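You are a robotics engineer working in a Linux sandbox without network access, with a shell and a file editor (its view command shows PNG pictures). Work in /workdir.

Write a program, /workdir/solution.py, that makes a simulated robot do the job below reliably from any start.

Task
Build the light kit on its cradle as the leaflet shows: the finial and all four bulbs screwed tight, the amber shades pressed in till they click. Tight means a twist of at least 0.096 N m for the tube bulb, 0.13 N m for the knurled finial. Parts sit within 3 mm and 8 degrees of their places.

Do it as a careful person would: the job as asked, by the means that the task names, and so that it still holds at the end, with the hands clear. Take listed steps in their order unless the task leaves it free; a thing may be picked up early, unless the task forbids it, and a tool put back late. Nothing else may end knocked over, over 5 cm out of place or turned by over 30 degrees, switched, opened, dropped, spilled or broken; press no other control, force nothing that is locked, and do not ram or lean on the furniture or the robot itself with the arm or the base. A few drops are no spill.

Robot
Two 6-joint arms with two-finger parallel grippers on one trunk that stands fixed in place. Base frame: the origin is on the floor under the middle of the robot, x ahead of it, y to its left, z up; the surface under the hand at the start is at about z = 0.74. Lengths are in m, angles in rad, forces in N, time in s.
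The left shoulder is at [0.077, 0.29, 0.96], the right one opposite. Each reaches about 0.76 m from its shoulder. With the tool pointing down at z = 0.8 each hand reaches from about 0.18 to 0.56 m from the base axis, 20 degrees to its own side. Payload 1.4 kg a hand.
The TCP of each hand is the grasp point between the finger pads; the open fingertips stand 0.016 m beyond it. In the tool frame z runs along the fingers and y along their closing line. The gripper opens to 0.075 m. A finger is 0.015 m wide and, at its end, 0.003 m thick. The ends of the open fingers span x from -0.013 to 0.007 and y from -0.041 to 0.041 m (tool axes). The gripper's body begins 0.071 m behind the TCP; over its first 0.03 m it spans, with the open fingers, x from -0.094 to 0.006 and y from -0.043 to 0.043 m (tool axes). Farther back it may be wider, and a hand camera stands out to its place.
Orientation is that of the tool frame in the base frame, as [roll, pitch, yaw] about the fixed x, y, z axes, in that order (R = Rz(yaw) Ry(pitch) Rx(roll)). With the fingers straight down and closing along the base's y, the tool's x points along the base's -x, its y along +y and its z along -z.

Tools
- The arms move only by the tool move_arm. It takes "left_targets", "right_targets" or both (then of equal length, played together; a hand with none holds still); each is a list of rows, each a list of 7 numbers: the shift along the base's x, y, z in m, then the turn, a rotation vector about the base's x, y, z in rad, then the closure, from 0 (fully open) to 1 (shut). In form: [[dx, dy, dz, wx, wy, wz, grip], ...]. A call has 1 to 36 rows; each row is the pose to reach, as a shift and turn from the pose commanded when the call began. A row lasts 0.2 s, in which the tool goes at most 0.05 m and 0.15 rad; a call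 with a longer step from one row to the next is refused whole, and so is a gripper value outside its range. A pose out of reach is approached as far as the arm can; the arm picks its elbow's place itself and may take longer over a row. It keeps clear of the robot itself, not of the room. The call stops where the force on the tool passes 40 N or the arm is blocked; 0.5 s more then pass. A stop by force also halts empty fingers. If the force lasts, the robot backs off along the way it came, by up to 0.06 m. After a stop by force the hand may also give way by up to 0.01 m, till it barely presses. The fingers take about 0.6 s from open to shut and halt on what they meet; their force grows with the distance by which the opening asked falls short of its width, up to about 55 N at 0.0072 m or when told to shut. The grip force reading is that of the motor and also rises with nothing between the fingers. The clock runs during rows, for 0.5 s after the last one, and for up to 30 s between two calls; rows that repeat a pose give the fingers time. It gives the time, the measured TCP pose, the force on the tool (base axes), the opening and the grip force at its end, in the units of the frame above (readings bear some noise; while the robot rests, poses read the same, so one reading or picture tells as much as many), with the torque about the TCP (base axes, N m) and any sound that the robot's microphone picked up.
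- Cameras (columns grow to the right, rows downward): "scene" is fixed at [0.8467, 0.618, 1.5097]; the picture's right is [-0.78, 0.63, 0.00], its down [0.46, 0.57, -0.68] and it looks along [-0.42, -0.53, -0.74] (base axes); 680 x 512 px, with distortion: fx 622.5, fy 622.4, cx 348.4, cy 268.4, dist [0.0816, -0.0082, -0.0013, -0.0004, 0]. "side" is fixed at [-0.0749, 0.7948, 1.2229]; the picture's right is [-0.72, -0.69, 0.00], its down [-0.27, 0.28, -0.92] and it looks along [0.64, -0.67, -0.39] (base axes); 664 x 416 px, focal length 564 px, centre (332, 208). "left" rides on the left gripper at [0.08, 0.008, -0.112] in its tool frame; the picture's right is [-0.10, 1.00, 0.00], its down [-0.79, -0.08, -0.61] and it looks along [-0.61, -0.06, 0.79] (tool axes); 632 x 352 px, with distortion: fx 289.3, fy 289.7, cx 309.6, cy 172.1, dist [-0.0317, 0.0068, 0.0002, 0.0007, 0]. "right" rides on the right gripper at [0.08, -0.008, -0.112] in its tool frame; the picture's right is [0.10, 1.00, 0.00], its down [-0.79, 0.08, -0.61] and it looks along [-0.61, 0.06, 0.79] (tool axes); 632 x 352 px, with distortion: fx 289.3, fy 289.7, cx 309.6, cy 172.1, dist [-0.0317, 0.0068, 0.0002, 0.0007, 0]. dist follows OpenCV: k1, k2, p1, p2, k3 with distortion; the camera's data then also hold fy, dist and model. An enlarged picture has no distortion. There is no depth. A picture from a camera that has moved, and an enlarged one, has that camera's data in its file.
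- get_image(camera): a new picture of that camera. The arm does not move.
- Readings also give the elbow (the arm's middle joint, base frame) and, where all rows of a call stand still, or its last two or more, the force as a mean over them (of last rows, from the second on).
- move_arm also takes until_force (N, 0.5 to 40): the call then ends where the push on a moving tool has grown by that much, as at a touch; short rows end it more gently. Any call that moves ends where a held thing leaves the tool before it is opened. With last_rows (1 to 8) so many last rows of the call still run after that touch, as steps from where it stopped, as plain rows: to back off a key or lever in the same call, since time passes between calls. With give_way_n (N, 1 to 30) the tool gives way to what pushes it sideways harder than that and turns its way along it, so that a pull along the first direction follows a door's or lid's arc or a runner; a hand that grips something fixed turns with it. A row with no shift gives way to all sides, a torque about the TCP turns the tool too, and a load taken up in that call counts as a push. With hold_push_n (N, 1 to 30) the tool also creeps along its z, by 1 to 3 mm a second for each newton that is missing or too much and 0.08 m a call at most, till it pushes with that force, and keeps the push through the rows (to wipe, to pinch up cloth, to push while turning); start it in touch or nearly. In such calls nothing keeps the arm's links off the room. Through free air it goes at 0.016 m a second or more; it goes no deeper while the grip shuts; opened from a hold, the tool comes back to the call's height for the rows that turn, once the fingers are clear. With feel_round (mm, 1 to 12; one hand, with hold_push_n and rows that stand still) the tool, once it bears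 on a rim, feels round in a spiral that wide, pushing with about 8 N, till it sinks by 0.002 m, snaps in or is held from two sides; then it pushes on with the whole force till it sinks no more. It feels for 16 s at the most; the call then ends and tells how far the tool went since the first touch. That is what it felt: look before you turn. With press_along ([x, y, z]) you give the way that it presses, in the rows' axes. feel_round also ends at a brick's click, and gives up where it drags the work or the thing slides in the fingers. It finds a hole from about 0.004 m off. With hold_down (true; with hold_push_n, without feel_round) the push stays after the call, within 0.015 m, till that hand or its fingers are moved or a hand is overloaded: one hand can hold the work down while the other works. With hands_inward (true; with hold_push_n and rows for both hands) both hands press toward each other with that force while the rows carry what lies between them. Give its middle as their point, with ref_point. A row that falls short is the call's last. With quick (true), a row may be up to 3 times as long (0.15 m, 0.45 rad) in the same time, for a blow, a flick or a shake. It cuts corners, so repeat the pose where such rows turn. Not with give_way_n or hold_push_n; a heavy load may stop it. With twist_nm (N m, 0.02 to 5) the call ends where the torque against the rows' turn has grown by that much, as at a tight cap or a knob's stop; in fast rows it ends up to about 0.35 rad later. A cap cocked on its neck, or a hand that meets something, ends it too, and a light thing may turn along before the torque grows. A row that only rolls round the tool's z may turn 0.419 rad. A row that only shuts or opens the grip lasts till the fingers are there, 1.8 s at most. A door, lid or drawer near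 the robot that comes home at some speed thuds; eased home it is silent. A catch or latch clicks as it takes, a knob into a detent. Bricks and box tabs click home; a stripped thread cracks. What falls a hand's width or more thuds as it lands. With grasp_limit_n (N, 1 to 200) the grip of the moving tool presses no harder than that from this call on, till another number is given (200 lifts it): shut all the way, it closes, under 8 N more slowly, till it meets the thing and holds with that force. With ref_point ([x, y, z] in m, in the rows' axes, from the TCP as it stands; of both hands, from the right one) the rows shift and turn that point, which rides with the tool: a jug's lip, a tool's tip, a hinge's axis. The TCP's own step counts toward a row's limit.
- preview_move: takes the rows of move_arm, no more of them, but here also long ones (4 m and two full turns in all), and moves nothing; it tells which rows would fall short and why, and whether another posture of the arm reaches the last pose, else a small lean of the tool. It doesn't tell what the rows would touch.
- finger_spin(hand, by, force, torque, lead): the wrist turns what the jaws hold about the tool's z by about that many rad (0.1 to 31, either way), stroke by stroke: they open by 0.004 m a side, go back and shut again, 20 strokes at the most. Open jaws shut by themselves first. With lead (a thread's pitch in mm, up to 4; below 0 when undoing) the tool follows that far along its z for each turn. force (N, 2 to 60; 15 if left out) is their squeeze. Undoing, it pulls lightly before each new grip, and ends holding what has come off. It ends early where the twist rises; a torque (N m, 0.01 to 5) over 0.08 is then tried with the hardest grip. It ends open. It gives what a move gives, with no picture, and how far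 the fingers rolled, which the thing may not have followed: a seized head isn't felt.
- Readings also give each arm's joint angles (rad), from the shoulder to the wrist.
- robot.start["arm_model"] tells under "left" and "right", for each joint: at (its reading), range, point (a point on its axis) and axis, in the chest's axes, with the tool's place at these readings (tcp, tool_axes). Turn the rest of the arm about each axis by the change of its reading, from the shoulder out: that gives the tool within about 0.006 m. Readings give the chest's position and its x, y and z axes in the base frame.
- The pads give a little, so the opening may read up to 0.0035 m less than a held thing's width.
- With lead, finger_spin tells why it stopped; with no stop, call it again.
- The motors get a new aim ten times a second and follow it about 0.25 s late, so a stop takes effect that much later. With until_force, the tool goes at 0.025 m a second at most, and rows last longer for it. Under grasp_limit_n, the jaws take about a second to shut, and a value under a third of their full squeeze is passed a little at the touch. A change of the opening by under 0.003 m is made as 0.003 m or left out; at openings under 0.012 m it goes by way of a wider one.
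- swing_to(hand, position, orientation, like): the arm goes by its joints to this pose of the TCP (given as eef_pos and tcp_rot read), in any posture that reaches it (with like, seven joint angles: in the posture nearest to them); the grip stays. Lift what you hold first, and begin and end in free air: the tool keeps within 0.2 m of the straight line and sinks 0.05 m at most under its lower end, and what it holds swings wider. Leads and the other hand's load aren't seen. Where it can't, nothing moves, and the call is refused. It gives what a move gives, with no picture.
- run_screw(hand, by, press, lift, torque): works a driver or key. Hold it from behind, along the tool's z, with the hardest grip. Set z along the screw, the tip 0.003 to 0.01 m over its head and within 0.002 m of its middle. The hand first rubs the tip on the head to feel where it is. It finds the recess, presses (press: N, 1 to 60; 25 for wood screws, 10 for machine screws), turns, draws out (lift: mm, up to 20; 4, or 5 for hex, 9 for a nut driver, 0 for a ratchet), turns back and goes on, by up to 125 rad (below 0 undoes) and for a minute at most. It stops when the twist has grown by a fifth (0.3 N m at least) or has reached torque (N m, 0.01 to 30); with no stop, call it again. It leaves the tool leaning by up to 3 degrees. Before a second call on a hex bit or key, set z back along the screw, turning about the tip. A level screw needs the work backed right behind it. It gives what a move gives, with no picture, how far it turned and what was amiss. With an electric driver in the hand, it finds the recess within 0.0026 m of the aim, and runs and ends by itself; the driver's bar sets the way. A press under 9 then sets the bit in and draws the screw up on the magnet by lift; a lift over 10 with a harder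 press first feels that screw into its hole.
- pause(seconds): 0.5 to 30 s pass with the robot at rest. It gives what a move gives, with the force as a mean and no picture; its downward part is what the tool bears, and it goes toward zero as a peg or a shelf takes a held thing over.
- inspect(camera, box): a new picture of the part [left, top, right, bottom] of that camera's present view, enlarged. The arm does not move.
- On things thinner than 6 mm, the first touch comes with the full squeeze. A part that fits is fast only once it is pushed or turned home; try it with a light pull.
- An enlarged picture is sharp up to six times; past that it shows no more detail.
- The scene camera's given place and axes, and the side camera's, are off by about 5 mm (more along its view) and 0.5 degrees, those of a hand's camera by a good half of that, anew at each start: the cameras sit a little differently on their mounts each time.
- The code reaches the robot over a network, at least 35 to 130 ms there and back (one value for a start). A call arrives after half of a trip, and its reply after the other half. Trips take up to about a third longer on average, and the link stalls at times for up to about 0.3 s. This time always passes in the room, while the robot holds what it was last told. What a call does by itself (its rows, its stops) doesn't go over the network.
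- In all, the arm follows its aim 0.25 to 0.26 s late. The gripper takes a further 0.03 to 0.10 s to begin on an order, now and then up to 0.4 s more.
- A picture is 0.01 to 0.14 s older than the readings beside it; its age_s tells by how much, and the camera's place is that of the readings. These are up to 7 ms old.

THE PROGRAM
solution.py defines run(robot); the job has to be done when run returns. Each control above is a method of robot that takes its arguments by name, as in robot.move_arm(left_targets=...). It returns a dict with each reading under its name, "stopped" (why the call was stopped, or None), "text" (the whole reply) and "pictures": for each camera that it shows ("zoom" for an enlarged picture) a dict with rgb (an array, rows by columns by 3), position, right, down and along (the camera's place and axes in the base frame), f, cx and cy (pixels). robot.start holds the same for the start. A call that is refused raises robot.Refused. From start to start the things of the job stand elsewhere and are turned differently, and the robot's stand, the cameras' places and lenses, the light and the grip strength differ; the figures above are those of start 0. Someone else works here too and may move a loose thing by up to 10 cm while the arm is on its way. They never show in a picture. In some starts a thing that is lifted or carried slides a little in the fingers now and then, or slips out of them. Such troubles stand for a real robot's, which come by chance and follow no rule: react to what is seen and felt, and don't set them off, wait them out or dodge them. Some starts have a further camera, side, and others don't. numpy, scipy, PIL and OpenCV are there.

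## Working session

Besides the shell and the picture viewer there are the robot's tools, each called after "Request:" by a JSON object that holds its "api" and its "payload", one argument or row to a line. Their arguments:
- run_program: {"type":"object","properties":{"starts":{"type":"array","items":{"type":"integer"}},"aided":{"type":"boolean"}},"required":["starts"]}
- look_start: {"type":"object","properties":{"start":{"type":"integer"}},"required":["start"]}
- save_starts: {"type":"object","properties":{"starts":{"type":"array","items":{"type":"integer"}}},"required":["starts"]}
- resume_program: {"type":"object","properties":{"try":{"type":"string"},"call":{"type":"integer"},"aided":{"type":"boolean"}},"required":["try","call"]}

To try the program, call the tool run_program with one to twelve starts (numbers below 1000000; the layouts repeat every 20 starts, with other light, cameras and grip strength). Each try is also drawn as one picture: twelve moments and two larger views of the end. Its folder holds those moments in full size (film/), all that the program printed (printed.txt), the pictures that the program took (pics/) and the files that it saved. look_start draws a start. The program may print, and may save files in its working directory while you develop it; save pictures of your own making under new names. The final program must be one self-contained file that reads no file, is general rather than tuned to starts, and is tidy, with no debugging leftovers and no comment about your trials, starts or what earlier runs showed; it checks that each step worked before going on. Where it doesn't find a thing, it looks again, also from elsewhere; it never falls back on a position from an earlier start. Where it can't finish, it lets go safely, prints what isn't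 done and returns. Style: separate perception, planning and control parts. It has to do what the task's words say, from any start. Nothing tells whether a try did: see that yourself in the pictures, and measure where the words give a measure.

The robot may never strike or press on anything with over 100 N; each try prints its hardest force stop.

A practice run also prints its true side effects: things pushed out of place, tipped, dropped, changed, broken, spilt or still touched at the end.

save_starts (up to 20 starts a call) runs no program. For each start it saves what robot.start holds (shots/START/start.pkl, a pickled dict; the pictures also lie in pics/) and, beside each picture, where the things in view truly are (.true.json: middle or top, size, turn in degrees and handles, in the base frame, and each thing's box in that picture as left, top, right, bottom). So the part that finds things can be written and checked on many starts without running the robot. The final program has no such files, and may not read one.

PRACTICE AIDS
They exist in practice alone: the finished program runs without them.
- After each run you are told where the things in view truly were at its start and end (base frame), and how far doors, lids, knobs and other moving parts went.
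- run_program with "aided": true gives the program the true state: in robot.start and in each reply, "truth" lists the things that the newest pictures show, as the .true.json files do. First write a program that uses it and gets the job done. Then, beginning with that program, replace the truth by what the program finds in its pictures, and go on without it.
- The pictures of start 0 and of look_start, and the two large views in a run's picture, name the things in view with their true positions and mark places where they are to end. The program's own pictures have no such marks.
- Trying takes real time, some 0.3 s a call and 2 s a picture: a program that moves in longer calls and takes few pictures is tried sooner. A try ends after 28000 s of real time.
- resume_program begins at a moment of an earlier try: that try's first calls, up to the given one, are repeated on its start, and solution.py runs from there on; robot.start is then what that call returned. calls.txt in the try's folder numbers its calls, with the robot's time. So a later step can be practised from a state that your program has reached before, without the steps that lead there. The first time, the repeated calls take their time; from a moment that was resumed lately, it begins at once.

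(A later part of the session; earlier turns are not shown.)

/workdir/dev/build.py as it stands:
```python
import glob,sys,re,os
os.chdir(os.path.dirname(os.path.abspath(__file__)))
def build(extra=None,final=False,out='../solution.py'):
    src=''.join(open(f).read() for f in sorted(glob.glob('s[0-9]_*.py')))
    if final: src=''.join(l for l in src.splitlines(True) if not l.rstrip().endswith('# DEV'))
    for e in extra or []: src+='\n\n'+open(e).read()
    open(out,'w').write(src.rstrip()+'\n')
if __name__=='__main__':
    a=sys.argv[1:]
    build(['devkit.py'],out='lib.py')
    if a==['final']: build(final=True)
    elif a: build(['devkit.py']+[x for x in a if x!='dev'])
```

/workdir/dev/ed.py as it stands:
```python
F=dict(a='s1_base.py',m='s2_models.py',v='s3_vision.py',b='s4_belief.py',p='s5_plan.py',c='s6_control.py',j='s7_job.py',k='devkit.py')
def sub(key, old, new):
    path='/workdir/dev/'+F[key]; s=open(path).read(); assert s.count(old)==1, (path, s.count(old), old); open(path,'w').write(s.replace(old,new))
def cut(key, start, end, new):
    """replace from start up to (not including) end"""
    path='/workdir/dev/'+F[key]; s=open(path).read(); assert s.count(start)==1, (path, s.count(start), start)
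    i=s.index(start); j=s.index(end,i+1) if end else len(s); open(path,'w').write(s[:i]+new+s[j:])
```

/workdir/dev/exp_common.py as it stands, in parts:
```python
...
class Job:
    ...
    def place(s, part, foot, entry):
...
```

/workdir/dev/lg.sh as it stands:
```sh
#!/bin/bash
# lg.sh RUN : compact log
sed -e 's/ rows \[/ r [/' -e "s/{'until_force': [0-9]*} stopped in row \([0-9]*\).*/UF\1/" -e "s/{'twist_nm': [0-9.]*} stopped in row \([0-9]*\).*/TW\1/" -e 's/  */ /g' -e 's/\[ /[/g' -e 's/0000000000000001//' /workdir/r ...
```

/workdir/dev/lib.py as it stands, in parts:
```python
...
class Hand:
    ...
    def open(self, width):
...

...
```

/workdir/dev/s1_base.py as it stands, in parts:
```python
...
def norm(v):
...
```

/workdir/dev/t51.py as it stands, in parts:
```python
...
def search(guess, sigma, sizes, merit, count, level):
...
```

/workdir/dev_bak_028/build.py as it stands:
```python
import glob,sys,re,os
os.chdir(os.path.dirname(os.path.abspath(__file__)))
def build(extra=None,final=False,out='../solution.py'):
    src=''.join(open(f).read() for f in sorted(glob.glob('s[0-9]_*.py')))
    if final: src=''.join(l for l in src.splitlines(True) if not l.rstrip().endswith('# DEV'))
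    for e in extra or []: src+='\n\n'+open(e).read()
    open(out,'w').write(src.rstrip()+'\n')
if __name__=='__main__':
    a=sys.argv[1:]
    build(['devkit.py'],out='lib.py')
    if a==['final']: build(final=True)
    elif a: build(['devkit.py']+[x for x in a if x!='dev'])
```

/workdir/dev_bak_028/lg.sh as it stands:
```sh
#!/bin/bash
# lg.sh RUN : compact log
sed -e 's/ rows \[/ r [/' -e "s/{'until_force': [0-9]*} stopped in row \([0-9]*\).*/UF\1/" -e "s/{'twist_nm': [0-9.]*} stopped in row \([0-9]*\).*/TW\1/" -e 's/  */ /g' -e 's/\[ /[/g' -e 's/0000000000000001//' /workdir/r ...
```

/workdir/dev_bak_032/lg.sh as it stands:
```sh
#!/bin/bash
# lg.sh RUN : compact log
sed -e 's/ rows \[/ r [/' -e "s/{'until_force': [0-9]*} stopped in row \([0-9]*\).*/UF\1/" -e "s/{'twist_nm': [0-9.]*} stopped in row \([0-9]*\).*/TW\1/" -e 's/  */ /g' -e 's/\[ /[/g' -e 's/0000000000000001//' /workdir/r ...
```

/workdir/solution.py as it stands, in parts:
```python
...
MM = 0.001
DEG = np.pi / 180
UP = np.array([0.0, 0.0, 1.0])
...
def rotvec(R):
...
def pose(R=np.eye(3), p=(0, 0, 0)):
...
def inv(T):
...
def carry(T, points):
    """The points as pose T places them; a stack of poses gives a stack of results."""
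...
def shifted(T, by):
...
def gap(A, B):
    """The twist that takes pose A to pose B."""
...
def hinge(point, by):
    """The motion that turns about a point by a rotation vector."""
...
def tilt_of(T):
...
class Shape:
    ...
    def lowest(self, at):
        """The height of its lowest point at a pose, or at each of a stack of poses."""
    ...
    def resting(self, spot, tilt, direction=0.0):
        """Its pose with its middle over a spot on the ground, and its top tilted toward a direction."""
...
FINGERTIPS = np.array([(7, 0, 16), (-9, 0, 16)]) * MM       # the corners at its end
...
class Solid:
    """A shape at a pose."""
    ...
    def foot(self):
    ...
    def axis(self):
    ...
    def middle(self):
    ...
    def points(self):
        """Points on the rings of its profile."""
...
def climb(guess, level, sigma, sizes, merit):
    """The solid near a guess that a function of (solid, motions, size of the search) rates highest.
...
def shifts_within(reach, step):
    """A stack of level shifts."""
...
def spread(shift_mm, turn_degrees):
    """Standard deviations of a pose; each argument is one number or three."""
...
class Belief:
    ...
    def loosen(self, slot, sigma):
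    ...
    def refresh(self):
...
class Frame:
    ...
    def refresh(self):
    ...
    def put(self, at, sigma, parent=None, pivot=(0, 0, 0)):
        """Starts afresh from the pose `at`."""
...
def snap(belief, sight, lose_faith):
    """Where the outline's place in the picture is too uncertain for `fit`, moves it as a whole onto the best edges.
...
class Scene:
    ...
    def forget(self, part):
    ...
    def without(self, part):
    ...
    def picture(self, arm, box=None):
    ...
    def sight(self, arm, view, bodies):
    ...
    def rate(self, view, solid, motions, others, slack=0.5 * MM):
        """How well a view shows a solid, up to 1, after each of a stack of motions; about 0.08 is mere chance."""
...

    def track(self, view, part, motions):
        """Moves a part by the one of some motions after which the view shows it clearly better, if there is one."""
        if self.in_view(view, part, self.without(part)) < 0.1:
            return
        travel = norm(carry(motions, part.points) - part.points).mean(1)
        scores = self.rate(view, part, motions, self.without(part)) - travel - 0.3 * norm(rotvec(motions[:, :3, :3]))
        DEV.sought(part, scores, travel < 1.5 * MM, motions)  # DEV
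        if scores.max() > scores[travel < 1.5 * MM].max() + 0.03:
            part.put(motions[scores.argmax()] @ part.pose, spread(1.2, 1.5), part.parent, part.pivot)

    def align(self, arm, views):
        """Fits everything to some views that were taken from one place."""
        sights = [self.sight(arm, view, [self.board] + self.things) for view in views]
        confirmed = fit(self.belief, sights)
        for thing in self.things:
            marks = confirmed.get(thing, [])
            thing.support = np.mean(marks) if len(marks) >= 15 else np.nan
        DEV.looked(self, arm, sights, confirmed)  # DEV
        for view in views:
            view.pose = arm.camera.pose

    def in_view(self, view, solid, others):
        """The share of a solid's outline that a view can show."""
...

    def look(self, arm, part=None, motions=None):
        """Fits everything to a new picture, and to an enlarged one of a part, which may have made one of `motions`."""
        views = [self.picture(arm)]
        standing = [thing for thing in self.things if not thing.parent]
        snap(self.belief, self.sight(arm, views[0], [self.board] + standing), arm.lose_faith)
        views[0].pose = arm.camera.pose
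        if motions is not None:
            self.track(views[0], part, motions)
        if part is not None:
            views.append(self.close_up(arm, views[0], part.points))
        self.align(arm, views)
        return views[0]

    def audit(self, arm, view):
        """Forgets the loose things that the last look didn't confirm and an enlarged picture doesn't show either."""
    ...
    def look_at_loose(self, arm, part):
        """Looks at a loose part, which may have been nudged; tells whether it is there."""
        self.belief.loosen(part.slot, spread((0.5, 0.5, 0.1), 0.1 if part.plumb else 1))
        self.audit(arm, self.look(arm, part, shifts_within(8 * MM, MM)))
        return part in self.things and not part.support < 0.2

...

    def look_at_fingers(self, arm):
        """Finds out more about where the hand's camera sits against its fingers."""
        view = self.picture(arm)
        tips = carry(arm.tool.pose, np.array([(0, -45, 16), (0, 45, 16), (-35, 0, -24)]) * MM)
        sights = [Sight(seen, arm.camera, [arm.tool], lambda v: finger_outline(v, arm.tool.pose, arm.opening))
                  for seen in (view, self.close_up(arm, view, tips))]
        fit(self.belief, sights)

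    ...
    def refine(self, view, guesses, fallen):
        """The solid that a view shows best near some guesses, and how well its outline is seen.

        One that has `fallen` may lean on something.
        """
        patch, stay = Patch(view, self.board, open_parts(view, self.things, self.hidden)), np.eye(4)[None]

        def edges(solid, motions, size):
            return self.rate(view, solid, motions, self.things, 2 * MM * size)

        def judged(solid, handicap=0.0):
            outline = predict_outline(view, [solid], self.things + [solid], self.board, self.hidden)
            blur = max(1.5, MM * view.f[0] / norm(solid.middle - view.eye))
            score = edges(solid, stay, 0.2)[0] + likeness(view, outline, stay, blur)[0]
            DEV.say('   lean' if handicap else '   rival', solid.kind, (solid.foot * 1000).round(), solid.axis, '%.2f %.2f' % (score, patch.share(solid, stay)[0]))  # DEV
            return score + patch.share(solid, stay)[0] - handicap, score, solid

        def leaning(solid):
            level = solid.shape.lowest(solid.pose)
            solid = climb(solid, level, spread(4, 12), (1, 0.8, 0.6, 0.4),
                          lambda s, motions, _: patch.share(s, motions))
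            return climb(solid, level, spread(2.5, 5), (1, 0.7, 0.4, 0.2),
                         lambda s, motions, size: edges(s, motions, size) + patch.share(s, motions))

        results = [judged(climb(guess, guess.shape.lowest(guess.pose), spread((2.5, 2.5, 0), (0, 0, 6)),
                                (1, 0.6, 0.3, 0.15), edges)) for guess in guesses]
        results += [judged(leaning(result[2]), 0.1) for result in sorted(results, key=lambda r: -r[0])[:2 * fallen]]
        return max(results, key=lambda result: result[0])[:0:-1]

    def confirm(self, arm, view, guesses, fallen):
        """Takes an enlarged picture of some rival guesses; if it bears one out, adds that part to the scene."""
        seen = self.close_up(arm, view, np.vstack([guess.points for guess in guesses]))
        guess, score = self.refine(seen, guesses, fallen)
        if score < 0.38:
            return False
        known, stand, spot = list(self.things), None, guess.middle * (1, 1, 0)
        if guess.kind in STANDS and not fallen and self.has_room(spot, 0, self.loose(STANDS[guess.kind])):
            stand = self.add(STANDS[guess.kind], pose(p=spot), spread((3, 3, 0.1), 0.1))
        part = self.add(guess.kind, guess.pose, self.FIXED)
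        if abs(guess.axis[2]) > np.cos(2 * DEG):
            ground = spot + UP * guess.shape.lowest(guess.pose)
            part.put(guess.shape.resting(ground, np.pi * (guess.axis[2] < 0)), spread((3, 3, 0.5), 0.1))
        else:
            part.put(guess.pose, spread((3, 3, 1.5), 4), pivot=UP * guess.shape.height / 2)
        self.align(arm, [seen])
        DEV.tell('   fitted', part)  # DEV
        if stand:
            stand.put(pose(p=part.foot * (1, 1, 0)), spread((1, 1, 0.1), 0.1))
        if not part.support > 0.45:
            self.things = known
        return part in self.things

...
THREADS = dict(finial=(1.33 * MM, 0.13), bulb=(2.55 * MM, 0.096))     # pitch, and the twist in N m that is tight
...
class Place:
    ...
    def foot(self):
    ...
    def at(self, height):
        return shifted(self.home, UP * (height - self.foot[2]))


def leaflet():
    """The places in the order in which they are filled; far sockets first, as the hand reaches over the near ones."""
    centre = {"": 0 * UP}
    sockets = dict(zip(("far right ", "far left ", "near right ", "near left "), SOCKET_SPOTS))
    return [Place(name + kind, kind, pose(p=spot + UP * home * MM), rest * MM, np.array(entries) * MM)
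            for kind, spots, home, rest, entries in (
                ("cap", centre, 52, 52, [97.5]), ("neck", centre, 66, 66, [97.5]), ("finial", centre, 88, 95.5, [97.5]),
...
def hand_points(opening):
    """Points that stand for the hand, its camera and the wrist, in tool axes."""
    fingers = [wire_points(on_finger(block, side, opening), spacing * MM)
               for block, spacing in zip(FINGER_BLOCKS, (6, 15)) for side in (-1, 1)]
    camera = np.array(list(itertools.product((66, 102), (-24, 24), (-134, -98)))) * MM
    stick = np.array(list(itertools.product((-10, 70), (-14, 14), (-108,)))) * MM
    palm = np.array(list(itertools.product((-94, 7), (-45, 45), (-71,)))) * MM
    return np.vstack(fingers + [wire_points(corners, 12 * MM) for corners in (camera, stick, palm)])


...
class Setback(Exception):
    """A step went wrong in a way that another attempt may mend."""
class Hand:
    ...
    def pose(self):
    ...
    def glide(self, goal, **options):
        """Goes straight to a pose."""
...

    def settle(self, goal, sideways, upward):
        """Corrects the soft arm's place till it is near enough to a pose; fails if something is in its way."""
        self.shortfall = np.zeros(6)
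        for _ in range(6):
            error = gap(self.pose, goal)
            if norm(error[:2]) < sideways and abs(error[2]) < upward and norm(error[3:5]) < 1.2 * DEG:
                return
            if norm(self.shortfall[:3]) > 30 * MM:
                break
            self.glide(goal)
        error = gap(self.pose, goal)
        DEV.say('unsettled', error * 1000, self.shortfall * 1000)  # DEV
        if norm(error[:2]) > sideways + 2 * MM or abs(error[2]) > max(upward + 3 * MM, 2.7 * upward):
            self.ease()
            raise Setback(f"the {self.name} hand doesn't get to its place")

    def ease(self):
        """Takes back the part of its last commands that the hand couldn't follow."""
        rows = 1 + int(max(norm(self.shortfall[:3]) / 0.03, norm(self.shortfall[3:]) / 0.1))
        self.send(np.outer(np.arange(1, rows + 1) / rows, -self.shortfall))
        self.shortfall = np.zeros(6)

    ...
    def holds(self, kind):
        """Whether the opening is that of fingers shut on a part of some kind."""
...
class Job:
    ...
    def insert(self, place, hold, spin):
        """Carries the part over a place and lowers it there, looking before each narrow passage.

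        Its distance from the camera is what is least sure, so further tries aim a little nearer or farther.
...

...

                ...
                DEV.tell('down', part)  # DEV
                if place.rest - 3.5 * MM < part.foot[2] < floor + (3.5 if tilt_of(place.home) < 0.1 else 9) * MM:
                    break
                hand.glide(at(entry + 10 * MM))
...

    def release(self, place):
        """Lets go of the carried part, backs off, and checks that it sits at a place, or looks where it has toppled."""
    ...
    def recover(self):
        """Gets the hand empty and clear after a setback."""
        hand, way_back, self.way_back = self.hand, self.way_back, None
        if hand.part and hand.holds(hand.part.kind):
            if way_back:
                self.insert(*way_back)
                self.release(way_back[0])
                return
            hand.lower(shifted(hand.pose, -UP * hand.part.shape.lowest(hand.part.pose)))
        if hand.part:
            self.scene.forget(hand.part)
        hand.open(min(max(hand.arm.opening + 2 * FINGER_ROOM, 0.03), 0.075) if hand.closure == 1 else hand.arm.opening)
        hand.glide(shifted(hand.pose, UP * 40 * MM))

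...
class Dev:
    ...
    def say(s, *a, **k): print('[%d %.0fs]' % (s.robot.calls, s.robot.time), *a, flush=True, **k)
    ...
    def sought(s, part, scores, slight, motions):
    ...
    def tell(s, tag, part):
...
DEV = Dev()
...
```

```bash
cd /workdir && dev/lg.sh 034_start65 150 | sed -n '/over #54/,/Setback: the neck doesn/p' | cut -c1-110 | head -22;  dev/lg.sh 028_start65 150 | sed -n '/DROP neck/,/Done: neck/p' | grep -v "rival\|lean " | cut -c1-120 | head -48
```

```text
[150 180s] over #54 neck [-0. 0.2 100.3] tilt [0.6 0.1] sup 0.93
[151 181s] l 5 r [-0.48 7.12 115.72] F [1.3 -0.3 -0.6] T [-0.05 0.01 -0.04] w 17.2 g 15 UF3
[152 183s] l 4 r [-0.55 7.47 111.45] F [1.1 0.6 -0.4] T [0.01 -0.04 0. ] w 17.2 g 15 UF3
[153 184s] l 4 r [-0.31 7.64 110.1 ] F [2.3 1.5 -0.1] T [-0.02 -0.01 0.01] w 17.2 g 15 UF3
[154 186s] l 4 r [-0.11 7.83 109.59] F [1.3 -0.4 0.9] T [0.15 0.05 -0.03] w 17.2 g 15 UF2
[154 186s] down #54 neck [-0.2 0.3 90.7] tilt [0.2 -0.2] sup 0.93
[162 191s] over #56 neck [-0.3 -1.3 101.7] tilt [-0.2 -0.2] sup 0.92
[163 193s] l 5 r [-2.08 5.17 115.59] F [0.8 -0.4 -0.3] T [-0.02 -0.01 0. ] w 17.2 g 15 UF3
[164 194s] l 4 r [-1.42 5.17 115.57] F [-0.5 0.2 -0.5] T [0. -0.02 -0.01] w 17.2 g 15 UF2
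[164 194s] down #56 neck [-1.6 -2.7 97. ] tilt [0.4 0.8] sup 0.92
[172 200s] over #58 neck [-0.6 0.3 104.8] tilt [0. -0.2] sup 0.94
[173 201s] l 5 r [-0.59 7.74 114.34] F [0.7 0.7 -0.9] T [0. 0.01 -0.02] w 17.2 g 15 UF3
[174 203s] l 4 r [-0.39 6.92 113.3 ] F [1.6 0.8 0.4] T [0.14 0.01 0.02] w 17.2 g 15 UF2
[175 204s] l 4 r [-0.16 8.07 111.47] F [0.7 -0.2 0.9] T [0.19 0.05 -0.05] w 17.2 g 15 UF2
[176 206s] l 4 r [-0.76 7.53 111.25] F [0.6 -0.4 0.8] T [0.15 0.03 -0.1 ] w 17.2 g 15 UF2
[176 206s] down #58 neck [-0.8 -0.3 92.7] tilt [0.1 0.8] sup 0.94
[189 215s] unsettled [0.77 0.36 3.22 -0.85 -2.5 0.52] [2.41 5. 2.81 -0.32 -6.03 -1.87]
[189 215s] over #60 neck [-0.8 -3.3 99.3] tilt [0.1 -0. ] sup 0.90
[190 217s] l 5 r [0.04 3.19 117.07] F [0.5 -0.7 -0.3] T [-0.02 0.01 -0.03] w 17.2 g 15 UF3
[190 217s] down #60 neck [0.2 -5. 98.7] tilt [-0.4 1.8] sup 0.90
[200 224s] over #62 neck [-0.7 2. 100. ] tilt [0.3 0.1] sup 0.92
[201 226s] l 5 r [0.22 7.86 115.18] F [-0.1 -0.8 0.2] T [-0.04 -0.03 -0.02] w 17.2 g 15 UF3
[122 148s] DROP neck [-133. 34. 42.]
[123 151s] heard 
Setback: injected
[129 155s] fitted #49 neck [-125.5 49.1 8.5] tilt [0.21 -0.98 -0. ] sup 0.90
[129 155s] missing []
[129 155s] PLAN board[-145. -173. 9.][-0.9 -0.5 0. ] left [-126. 49.][0.21 -0.98 -0. ] c1.30 h13 l90 b9 -78/-0 -150/-0 [
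[132 172s] seen #50 neck [-125.6 49.1 8.4] tilt [0.21 -0.98 0. ] sup 0.83
[136 175s] seen #51 neck [-125.5 49. 8.4] tilt [0.21 -0.98 0. ] sup 0.95
[136 175s] line [-0.6 -0.01 0.86 -4.45 1.03 3.62]
[141 180s] held #52 neck [-129.2 51. 43.2] tilt [0.2 -0.98 -0.01] sup 0.96
[150 191s] over #54 neck [-145.6 -173.6 16.6] tilt [-0.86 -0.5 -0. ] sup 0.93
[151 192s] l 2 r [-155.72 -184. 17.07] F [0.5 0.1 1.3] T [-0.02 0.01 0. ] w 17.5 g 16 UF2
[151 192s] down #54 neck [-143.8 -177.2 8.9] tilt [-0.87 -0.5 -0. ] sup 0.93
[154 195s] JUMP neck 0.30>0.15 [2. -2. 0. 0. 0. 0.]
[155 195s] seen #55 neck [-143.1 -175.3 8.5] tilt [-0.87 -0.5 0. ] sup 0.92
[155 195s] PLAN neck left [-143. -175.][-0.87 -0.5 0. ] c1.87 h13 l45 b14 -150/-45 -15/45 [-60. 65.]
[158 199s] seen #56 neck [-143. -175.3 8.4] tilt [-0.87 -0.5 -0.01] sup 0.81
[162 202s] look 57 left 537 pts 0.76 bulb0.19
[162 202s] seen #57 neck [-142.7 -175. 8.2] tilt [-0.87 -0.5 -0.03] sup 0.75
[162 202s] line [1.57 -2.21 -0.22 2.29 -23.85 -0.17]
[167 208s] unsettled [0.09 3.17 -4.09 13.32 11.11 4.64] [-1.2 15.99 -27.34 24.41 50.73 18.79]
[171 211s] look 58 left 485 pts 0.76 bulb0.23
[171 211s] held #58 neck [-142.8 -163. 18.8] tilt [-0.87 -0.5 0.01] sup 0.71
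[183 226s] over #60 neck [0.1 -1. 103.1] tilt [0.1 0.2] sup 1.00
[184 228s] l 5 r [-4.66 0.12 118.67] F [0.7 -0.1 0.8] T [0.02 0.01 -0.01] w 16.6 g 16 UF4
[185 230s] l 4 r [-6.64 1.19 117.03] F [-1.6 -0.1 0. ] T [-0.06 0. 0. ] w 16.6 g 16 UF2
[186 231s] l 4 r [-7.07 1.32 115.5 ] F [0.4 0.4 0. ] T [0. -0.03 0. ] w 16.6 g 16 UF3
[187 232s] l 4 r [-6.9 0.93 115.16] F [0.1 0.5 0. ] T [0.03 -0.03 -0.04] w 16.6 g 16 UF2
[187 232s] down #60 neck [7. -2.8 89.9] tilt [-1. 0.2] sup 1.00
[195 238s] over #62 neck [-1.8 -0. 104. ] tilt [-0.3 0.3] sup 0.72
[196 240s] l 5 r [-7.08 2.01 114.9 ] F [-2.2 0.6 0.2] T [-0.04 -0.03 0.01] w 16.6 g 16 UF4
[197 241s] l 4 r [-7.28 1.58 115. ] F [-0.7 0.3 0.4] T [-0.03 0. -0.02] w 16.6 g 16 UF2
[197 241s] down #62 neck [6. -2. 90.8] tilt [-2.3 0.8] sup 0.72
[205 247s] over #64 neck [-0.1 0.2 103.2] tilt [-0.3 0.1] sup 0.76
[206 249s] l 5 r [-7.8 2.16 114.49] F [-1.4 0.4 0.4] T [-0.02 -0.01 0. ] w 16.6 g 16 UF3
[207 250s] l 4 r [-7.81 1.91 114.49] F [0.4 -0.9 -1.3] T [0. -0.04 -0.03] w 16.6 g 16 UF2
[207 250s] down #64 neck [2.9 -0.8 91.1] tilt [-0.9 0.1] sup 0.76
[215 255s] over #66 neck [-3.8 0.6 102.3] tilt [-0.1 0.2] sup 0.87
[216 257s] l 5 r [-8.71 2.45 114.13] F [-0.6 -0.2 1. ] T [0. -0.01 0.01] w 16.6 g 16 UF3
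[217 258s] l 4 r [-8.6 2.25 114.32] F [0.1 -0.1 0.2] T [0. -0.02 0.02] w 16.6 g 16 UF2
[217 258s] down #66 neck [0.5 -0.2 91.7] tilt [-1.1 0.4] sup 0.87
[227 265s] over #68 neck [1. -1.1 102. ] tilt [0.1 0.1] sup 0.94
[228 267s] l 5 r [3.02 -2.18 111.27] F [0.1 0. -0.9] T [-0.02 0. 0. ] w 16.6 g 16 UF4
[232 272s] down #68 neck [9.6 -3.7 77.2] tilt [-2. 0.9] sup 0.94
Setback: the neck doesn't go down onto the neck
[238 281s] look 69 left 535 pts 0.68 neck0.11
[248 290s] over #70 neck [-142.5 -175.7 15.1] tilt [-0.87 -0.49 -0.04] sup 0.30
[249 292s] l 2 r [-161.22 -186.83 25.04] F [0. -0.1 -0.7] T [0.04 -0.03 -0.01] w 16.5 g 16 UF2
```

```bash
cd /workdir
python3 - <<'E'
import re,glob,numpy as np
for run in ('032','034'):
    S=[]
    for f in glob.glob(f'runs/{run}_start*/log.txt'):
        for l in open(f):
            m=re.search(r'unsettled \[([^\]]*)\] \[([^\]]*)\]',l)
            if m: e,s=(np.array(x.split(),float) for x in m.groups()); S.append((np.linalg.norm(s[:3]),s[2],e[2],np.hypot(*e[:2])))
    S=np.array(sorted(S)); print(run,len(S),np.percentile(S[:,0],[50,90,97]).round(1)); print(S[-9:].round(1).tolist())
E
```

```text
032 38 [ 7.1 11.2 12.4]
[[9.1, 8.9, 1.0, 0.6], [9.6, 9.2, 2.8, 1.5], [10.0, 9.8, -1.9, 1.7], [10.3, 9.2, 0.2, 1.2], [11.1, 10.4, 0.2, 0.6], [11.3, 10.3, 1.6, 1.9], [11.4, 11.0, 1.4, 1.1], [12.5, 11.9, 0.3, 0.2], [29.0, -4.6, -3.5, 0.7]]
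034 44 [ 5.6 10.3 23.4]
[[9.2, 8.7, 0.2, 0.9], [9.4, -8.6, -0.7, 1.3], [9.5, 9.0, -0.2, 0.4], [10.0, 9.4, 0.5, 0.5], [10.4, 10.1, -0.9, 1.0], [14.1, -6.5, -0.6, 1.2], [14.2, -1.0, -0.8, 1.4], [27.1, -26.8, -3.9, 0.8], [32.6, -24.6, -2.5, 3.1]]
```

```bash
cd /workdir/dev && cp -r /workdir/dev /workdir/dev_bak_034 && PYTHONPATH=. python3 - <<'E'
from ed import *
# seat check
sub('p','''        return shifted(self.home, UP * (height - self.foot[2]))

''','''        return shifted(self.home, UP * (height - self.foot[2]))

    def admits(self, part, entry, floor):
        """Whether a part that was lowered past an entry toward a floor has gone in, rather than onto or beside it."""
        depth, aside = entry - part.foot[2], norm((part.foot - self.foot)[:2])
        entered = entry <= self.rest or (depth > 0.7 * MM and aside < 3 * MM + 0.2 * depth)
        return entered and self.rest - 3.5 * MM < part.foot[2] < floor + (3.5 if tilt_of(self.home) < 0.1 else 9) * MM

''')
sub('j','''                if place.rest - 3.5 * MM < part.foot[2] < floor + (3.5 if tilt_of(place.home) < 0.1 else 9) * MM:
''','''                if place.kind in THREADS and place in self.todo:
                    self.scene.look_at_held(hand.arm, part)
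                    DEV.tell('sits', part)  # DEV
                if place.admits(part, entry, floor):
''')
# body of the hand
sub('p','''(-45, 45), (-71,)))) * MM''','''(-45, 45), (-71, -125)))) * MM''')
# wind-up
cut('c','''    def settle(self''','''    def ease(self''','''    def settle(self, goal, sideways, upward):
        """Corrects the soft arm's place till it is near enough to a pose; fails if something keeps it far from it."""
        self.shortfall, leeway = np.zeros(6), max(3 * MM, 1.7 * upward)
        for _ in range(6):
            error = gap(self.pose, goal)
            if norm(error[:2]) < sideways and abs(error[2]) < upward and norm(error[3:5]) < 1.2 * DEG:
                return
            self.glide(goal)
            if norm(self.shortfall[:3]) > 18 * MM:      # it bears on something
                DEV.say('bears', gap(self.pose, goal) * 1000, self.shortfall * 1000)  # DEV
                self.ease()
                leeway += 2 * MM
                break
        error = gap(self.pose, goal)
        DEV.say('unsettled', error * 1000, self.shortfall * 1000)  # DEV
        if norm(error[:2]) > sideways + 2 * MM or abs(error[2]) > upward + leeway:
            self.ease()
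            raise Setback(f"the {self.name} hand doesn't get to its place")

''')
# tracking keeps what is known in the other directions
cut('b','''    def track(self''','''    def align(self''','''    def track(self, view, part, motions):
        """Moves a part by the one of some motions after which the view shows it clearly better; tells whether it did."""
        if self.in_view(view, part, self.without(part)) < 0.1:
            return False
        travel = norm(carry(motions, part.points) - part.points).mean(1)
        scores = self.rate(view, part, motions, self.without(part)) - travel - 0.3 * norm(rotvec(motions[:, :3, :3]))
        DEV.sought(part, scores, travel < 1.5 * MM, motions)  # DEV
        if scores.max() < scores[travel < 1.5 * MM].max() + 0.03:
            return False
        part.local = inv(part.above) @ motions[scores.argmax()] @ part.pose
        part.refresh()
        return True

''')
cut('b','''    def look(self, arm''','''        if part is not None:
            views.append''','''    def look(self, arm, part=None, motions=None, sigma=None):
        """Fits everything to a new picture, and to an enlarged one of a part.

        The part may have crept by about `sigma`, or have made one of `motions`.
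        """
        views = [self.picture(arm)]
        standing = [thing for thing in self.things if not thing.parent]
        snap(self.belief, self.sight(arm, views[0], [self.board] + standing), arm.lose_faith)
        views[0].pose = arm.camera.pose
        if motions is not None:
            self.belief.loosen(part.slot, sigma * (3 if self.track(views[0], part, motions) else 1))
''')
cut('b','''        self.belief.loosen(part.slot, spread((0.5, 0.5, 0.1), 0.1 if''','''    def look_at_fingers''','''        sigma = spread((0.5, 0.5, 0.1), 0.1 if part.plumb else 1)
        self.audit(arm, self.look(arm, part, shifts_within(8 * MM, MM), sigma))
        return part in self.things and not part.support < 0.2

    def look_at_mounted(self, arm, part):
        """Looks at a part on the kit, which may sit higher or lower than thought; tells whether it is there."""
        self.look(arm, part, pose(p=np.outer(np.arange(-8, 30, 0.5) * MM, UP)), spread((0.1, 0.1, 0.5), 0.1))
        return not part.support < 0.2

    def look_at_held(self, arm, part):
        """Looks at a part between the fingers, which may have tipped there, or slid as far as their tips."""
        tool = arm.tool.pose
        farthest = part.points[:, 2].max() - carry(tool, FINGERTIPS)[:, 2].min()
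        motions = [hinge(tool[:3, 3], tool[:3, 1] * tilt * DEG) @ pose(p=-UP * slide * MM)
                   for tilt in range(-18, 19, 2) for slide in range(-6, 6 + max(int(farthest / MM), 0))]
        self.look(arm, part, np.array(motions), spread((0.4, 0.1, 0.4), (0.1, 0.6, 0.1)))

''')
# flat parts either way up
cut('b','''        results = [judged(climb(guess''','''    def confirm(self''','''        results = [resting(guess) for guess in guesses]
        results += [judged(leaning(result[2]), 0.1) for result in sorted(results, key=lambda r: -r[0])[:2 * fallen]]
        best = max(results, key=lambda result: result[0])[2]
        if fallen and best.shape.flat:      # it looks much the same either way up
            spot = np.r_[best.middle[:2], self.board.level(best.middle)]
            results += [resting(Solid(best.kind, best.shape.resting(spot, tilt))) for tilt in (0, np.pi)]
        return max(results, key=lambda result: result[0])[:0:-1]

''')
sub('b','''        def leaning(solid):
''','''        def resting(solid):
            level = solid.shape.lowest(solid.pose)
            return judged(climb(solid, level, spread((2.5, 2.5, 0), (0, 0, 6)), (1, 0.6, 0.3, 0.15), edges))

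        def leaning(solid):
''')
# lying parts rest on the ground
sub('b','''        if abs(guess.axis[2]) > np.cos(2 * DEG):
            ground = spot + UP * guess.shape.lowest(guess.pose)
            part.put(guess.shape.resting(ground, np.pi * (guess.axis[2] < 0)), spread((3, 3, 0.5), 0.1))
        else:
            part.put(guess.pose, spread((3, 3, 1.5), 4), pivot=UP * guess.shape.height / 2)
''','''        ground, pivot = spot + UP * guess.shape.lowest(guess.pose), UP * guess.shape.height / 2
        if abs(guess.axis[2]) > np.cos(2 * DEG):
            part.put(guess.shape.resting(ground, np.pi * (guess.axis[2] < 0)), spread((3, 3, 0.5), 0.1))
        else:
            lies_level = abs(guess.axis[2]) < 0.01 and abs(ground[2] - self.board.level(spot)) < 0.1 * MM
            part.put(guess.pose, spread((3, 3, 0.3 if lies_level else 1.5), 4), pivot=pivot)
''')
# a part that fails twice is looked for afresh
sub('j','''                self.release(way_back[0])
                return
''','''                self.release(way_back[0])
                if self.setbacks > 2:       # it may not lie as was thought
                    self.scene.forget(part)
                return
''')
sub('j','''        hand, way_back, self.way_back = self.hand, self.way_back, None
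        if hand.part and hand.holds(hand.part.kind):
''','''        hand, part, way_back, self.way_back = self.hand, self.hand.part, self.way_back, None
        if part and hand.holds(part.kind):
''')
sub('j','''-UP * hand.part.shape.lowest(hand.part.pose)))
        if hand.part:
            self.scene.forget(hand.part)
''','''-UP * part.shape.lowest(part.pose)))
        if part:
            self.scene.forget(part)
''')
E
python3 build.py final; awk 'length>120 {print NR": "$0}' ../solution.py; python3 dry.py 0 2>&1 | cut -c1-130 > /workdir/tmp/dry_new.txt; (cd ../dev_bak_034 && python3 dry.py 0 2>&1 | cut -c1-130 > /workdir/tmp/dry_old.txt); diff <(sed 's/ [0-9.]*s\b//' ../tmp/dry_old.txt) <(sed 's/ [0-9.]*s\b//' ../tmp/dry_new.txt); tail -3 ../tmp/dry_new.txt; head -5 dry.py
```

```text
1129:         """Moves a part by the one of some motions after which the view shows it clearly better; tells whether it did."""
4c4
< far right cup left [ -20. -180.] c1.51 h8 l40 b13 -10/40 -20/40 [-65. -15.]
---
> far right cup left [ -20. -180.] c1.66 h8 l40 b13 -10/40 -20/40 [-65. -15.]
15c15
< near left bulb left [-110. -125.] c0.52 h46 l5 b0 -75/5 -10/5 [-125.  105.] | work 0.39 h46 l5 b0 -10/5 -10/5 [-125.  105.]
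---
> near left bulb left [-110. -125.] c0.56 h46 l5 b0 -80/5 -10/5 [-125.  105.] | work 0.39 h46 l5 b0 -10/5 -10/5 [-125.  105.]
far left shade left [ 70. 270.] c0.94 h78 l45 b0 10/45 -20/45 [-50. -20.] 0.9s | work 0.59 h78 l35 b0 -20/35 -20/35 [-65. -15.]
near right shade left [ 70. 175.] c0.41 h78 l30 b0 5/30 -30/30 [-95.  40.] 1.0s | work 0.10 h78 l15 b0 -30/15 -30/15 [-140.   80.]
near left shade left [-25. 175.] c0.10 h78 l15 b0 5/15 -10/15 [-75.  60.] 0.8s | work 0.01 h78 l5 b0 -10/5 -10/5 [-125.  105.]
from lib import *
import time
class R: pass
def fresh(st):
    r=R(); r.start=pickle.load(open(f'../shots/{st}/start.pkl','rb'))
```

```bash
cd /workdir && ls && ls dev | head -100 && awk 'length>120{print FILENAME": "FNR}' dev/s*.py
```

```text
dev
dev_bak_028
dev_bak_032
dev_bak_034
pics
runs
shots
solution.py
start0
tmp
ba.py
build.py
cases.py
cfg.py
cfg_drop.py
cfg_drop2.py
cfg_flat.py
cfg_x.py
devkit.py
drops.py
dry.py
ed.py
err.py
exp1.py
exp_common.py
fing.py
fing0.py
geo.py
kin.py
lg.sh
lib.py
old
pnp.py
rp.py
s1_base.py
s2_models.py
s3_vision.py
s4_belief.py
s5_plan.py
s6_control.py
s7_job.py
show.py
sv.py
t.py
t2.py
t3.py
t4.py
t40.py
t41.py
t42.py
t43.py
t44.py
t45.py
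t46.py
t50.py
t51.py
t52.py
t60.py
t61.py
t62.py
t63.py
t64.py
t70.py
t71.py
util.py
dev/s4_belief.py: 354
dev/s4_belief.py: 485
dev/s7_job.py: 168
dev/s7_job.py: 239
dev/show.py: 8
dev/sv.py: 6
```

```bash
cd /workdir && cat dev/cfg_flat.py dev/cfg_drop2.py dev/build.py; wc -l dev/s?_*.py
```

```text
ONLY=('cap','cup'); CHANCE=dict(cap=1,cup=.9); SPAN=(.06,.33)
START=int(os.getcwd().split('_start')[-1]); RNG=np.random.default_rng(START)
CHANCE=globals().get('CHANCE') or dict(cap=.7,neck=.5,finial=.5,cup=.4,sleeve=.3,bulb=.3,shade=.3); DEV.left=None; DEV.tried=set()
_attach=Scene.attach
def attach(sc,arm,part,height):
    _attach(sc,arm,part,height); name=DEV.job.todo[0].name; DEV.left=None
    if name not in DEV.tried:
        DEV.tried.add(name)
        if RNG.random()<CHANCE.get(part.kind,0): DEV.left=RNG.uniform(*globals().get('SPAN',(.015,.22)))
Scene.attach=attach
_send=Hand.send
def send(hand,shifts,**o):
    if DEV.left is not None and hand.part and 'until_force' not in o:
        way=np.cumsum(norm(np.diff(np.vstack([np.zeros(3),np.array(shifts)[:,:3]]),axis=0)))
        if way[-1]>DEV.left:
            n=int(np.argmax(way>DEV.left)); DEV.left=None; hand.set_opening(open_width(hand.part.kind))
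            DEV.say('DROP',DEV.job.todo[0].name,((hand.part.foot+shifts[n][:3])*1000).round())
            rows=[[*map(float,s),1.0 if k<n else hand.closure] for k,s in enumerate(shifts[:n+4])]
            hand.reply=hand.robot.move_arm(**{hand.name+'_targets':rows}); hand.scene.read(hand.reply); hand.load=hand.FREE
            DEV.say('heard',hand.heard); raise Setback('injected')
        DEV.left-=way[-1]
    if 'until_force' in o and hand.part: DEV.left=None
    return _send(hand,shifts,**o)
Hand.send=send
_work=Job.work
def work(self):
    DEV.job=self; self.ATTEMPTS=5; failed=[]
    if 'ONLY' in globals(): self.todo=[p for p in self.todo if p.kind in ONLY]
    while self.todo:
        _work(self)
        if self.todo:
            p=self.todo.pop(0); failed.append(p.name); self.setbacks=0; self.scene.lost=[]; self.robot.get_image(camera='scene'); DEV.say('GIVE UP',p.name)
            for t in self.scene.loose(p.kind):
                if not t.upright: t.mounted=True
            if p.kind in self.scene.missing(): PARTS[p.kind]-=1
            if p.kind in ('cap','neck'): self.todo=[q for q in self.todo if q.kind not in ('neck','finial')]
            if p.kind=='cup': self.todo=[q for q in self.todo if q.name not in (p.name[:-3]+'sleeve',p.name[:-3]+'shade')]
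    print('failed',failed)
Job.work=work
Job.screw_down=Job.press_home=lambda s,p:None
import glob,sys,re,os
os.chdir(os.path.dirname(os.path.abspath(__file__)))
def build(extra=None,final=False,out='../solution.py'):
    src=''.join(open(f).read() for f in sorted(glob.glob('s[0-9]_*.py')))
    if final: src=''.join(l for l in src.splitlines(True) if not l.rstrip().endswith('# DEV'))
    for e in extra or []: src+='\n\n'+open(e).read()
    open(out,'w').write(src.rstrip()+'\n')
if __name__=='__main__':
    a=sys.argv[1:]
    build(['devkit.py'],out='lib.py')
    if a==['final']: build(final=True)
    elif a: build(['devkit.py']+[x for x in a if x!='dev'])
   109 dev/s1_base.py
   191 dev/s2_models.py
   477 dev/s3_vision.py
   555 dev/s4_belief.py
   464 dev/s5_plan.py
   178 dev/s6_control.py
   329 dev/s7_job.py
  2303 total
```

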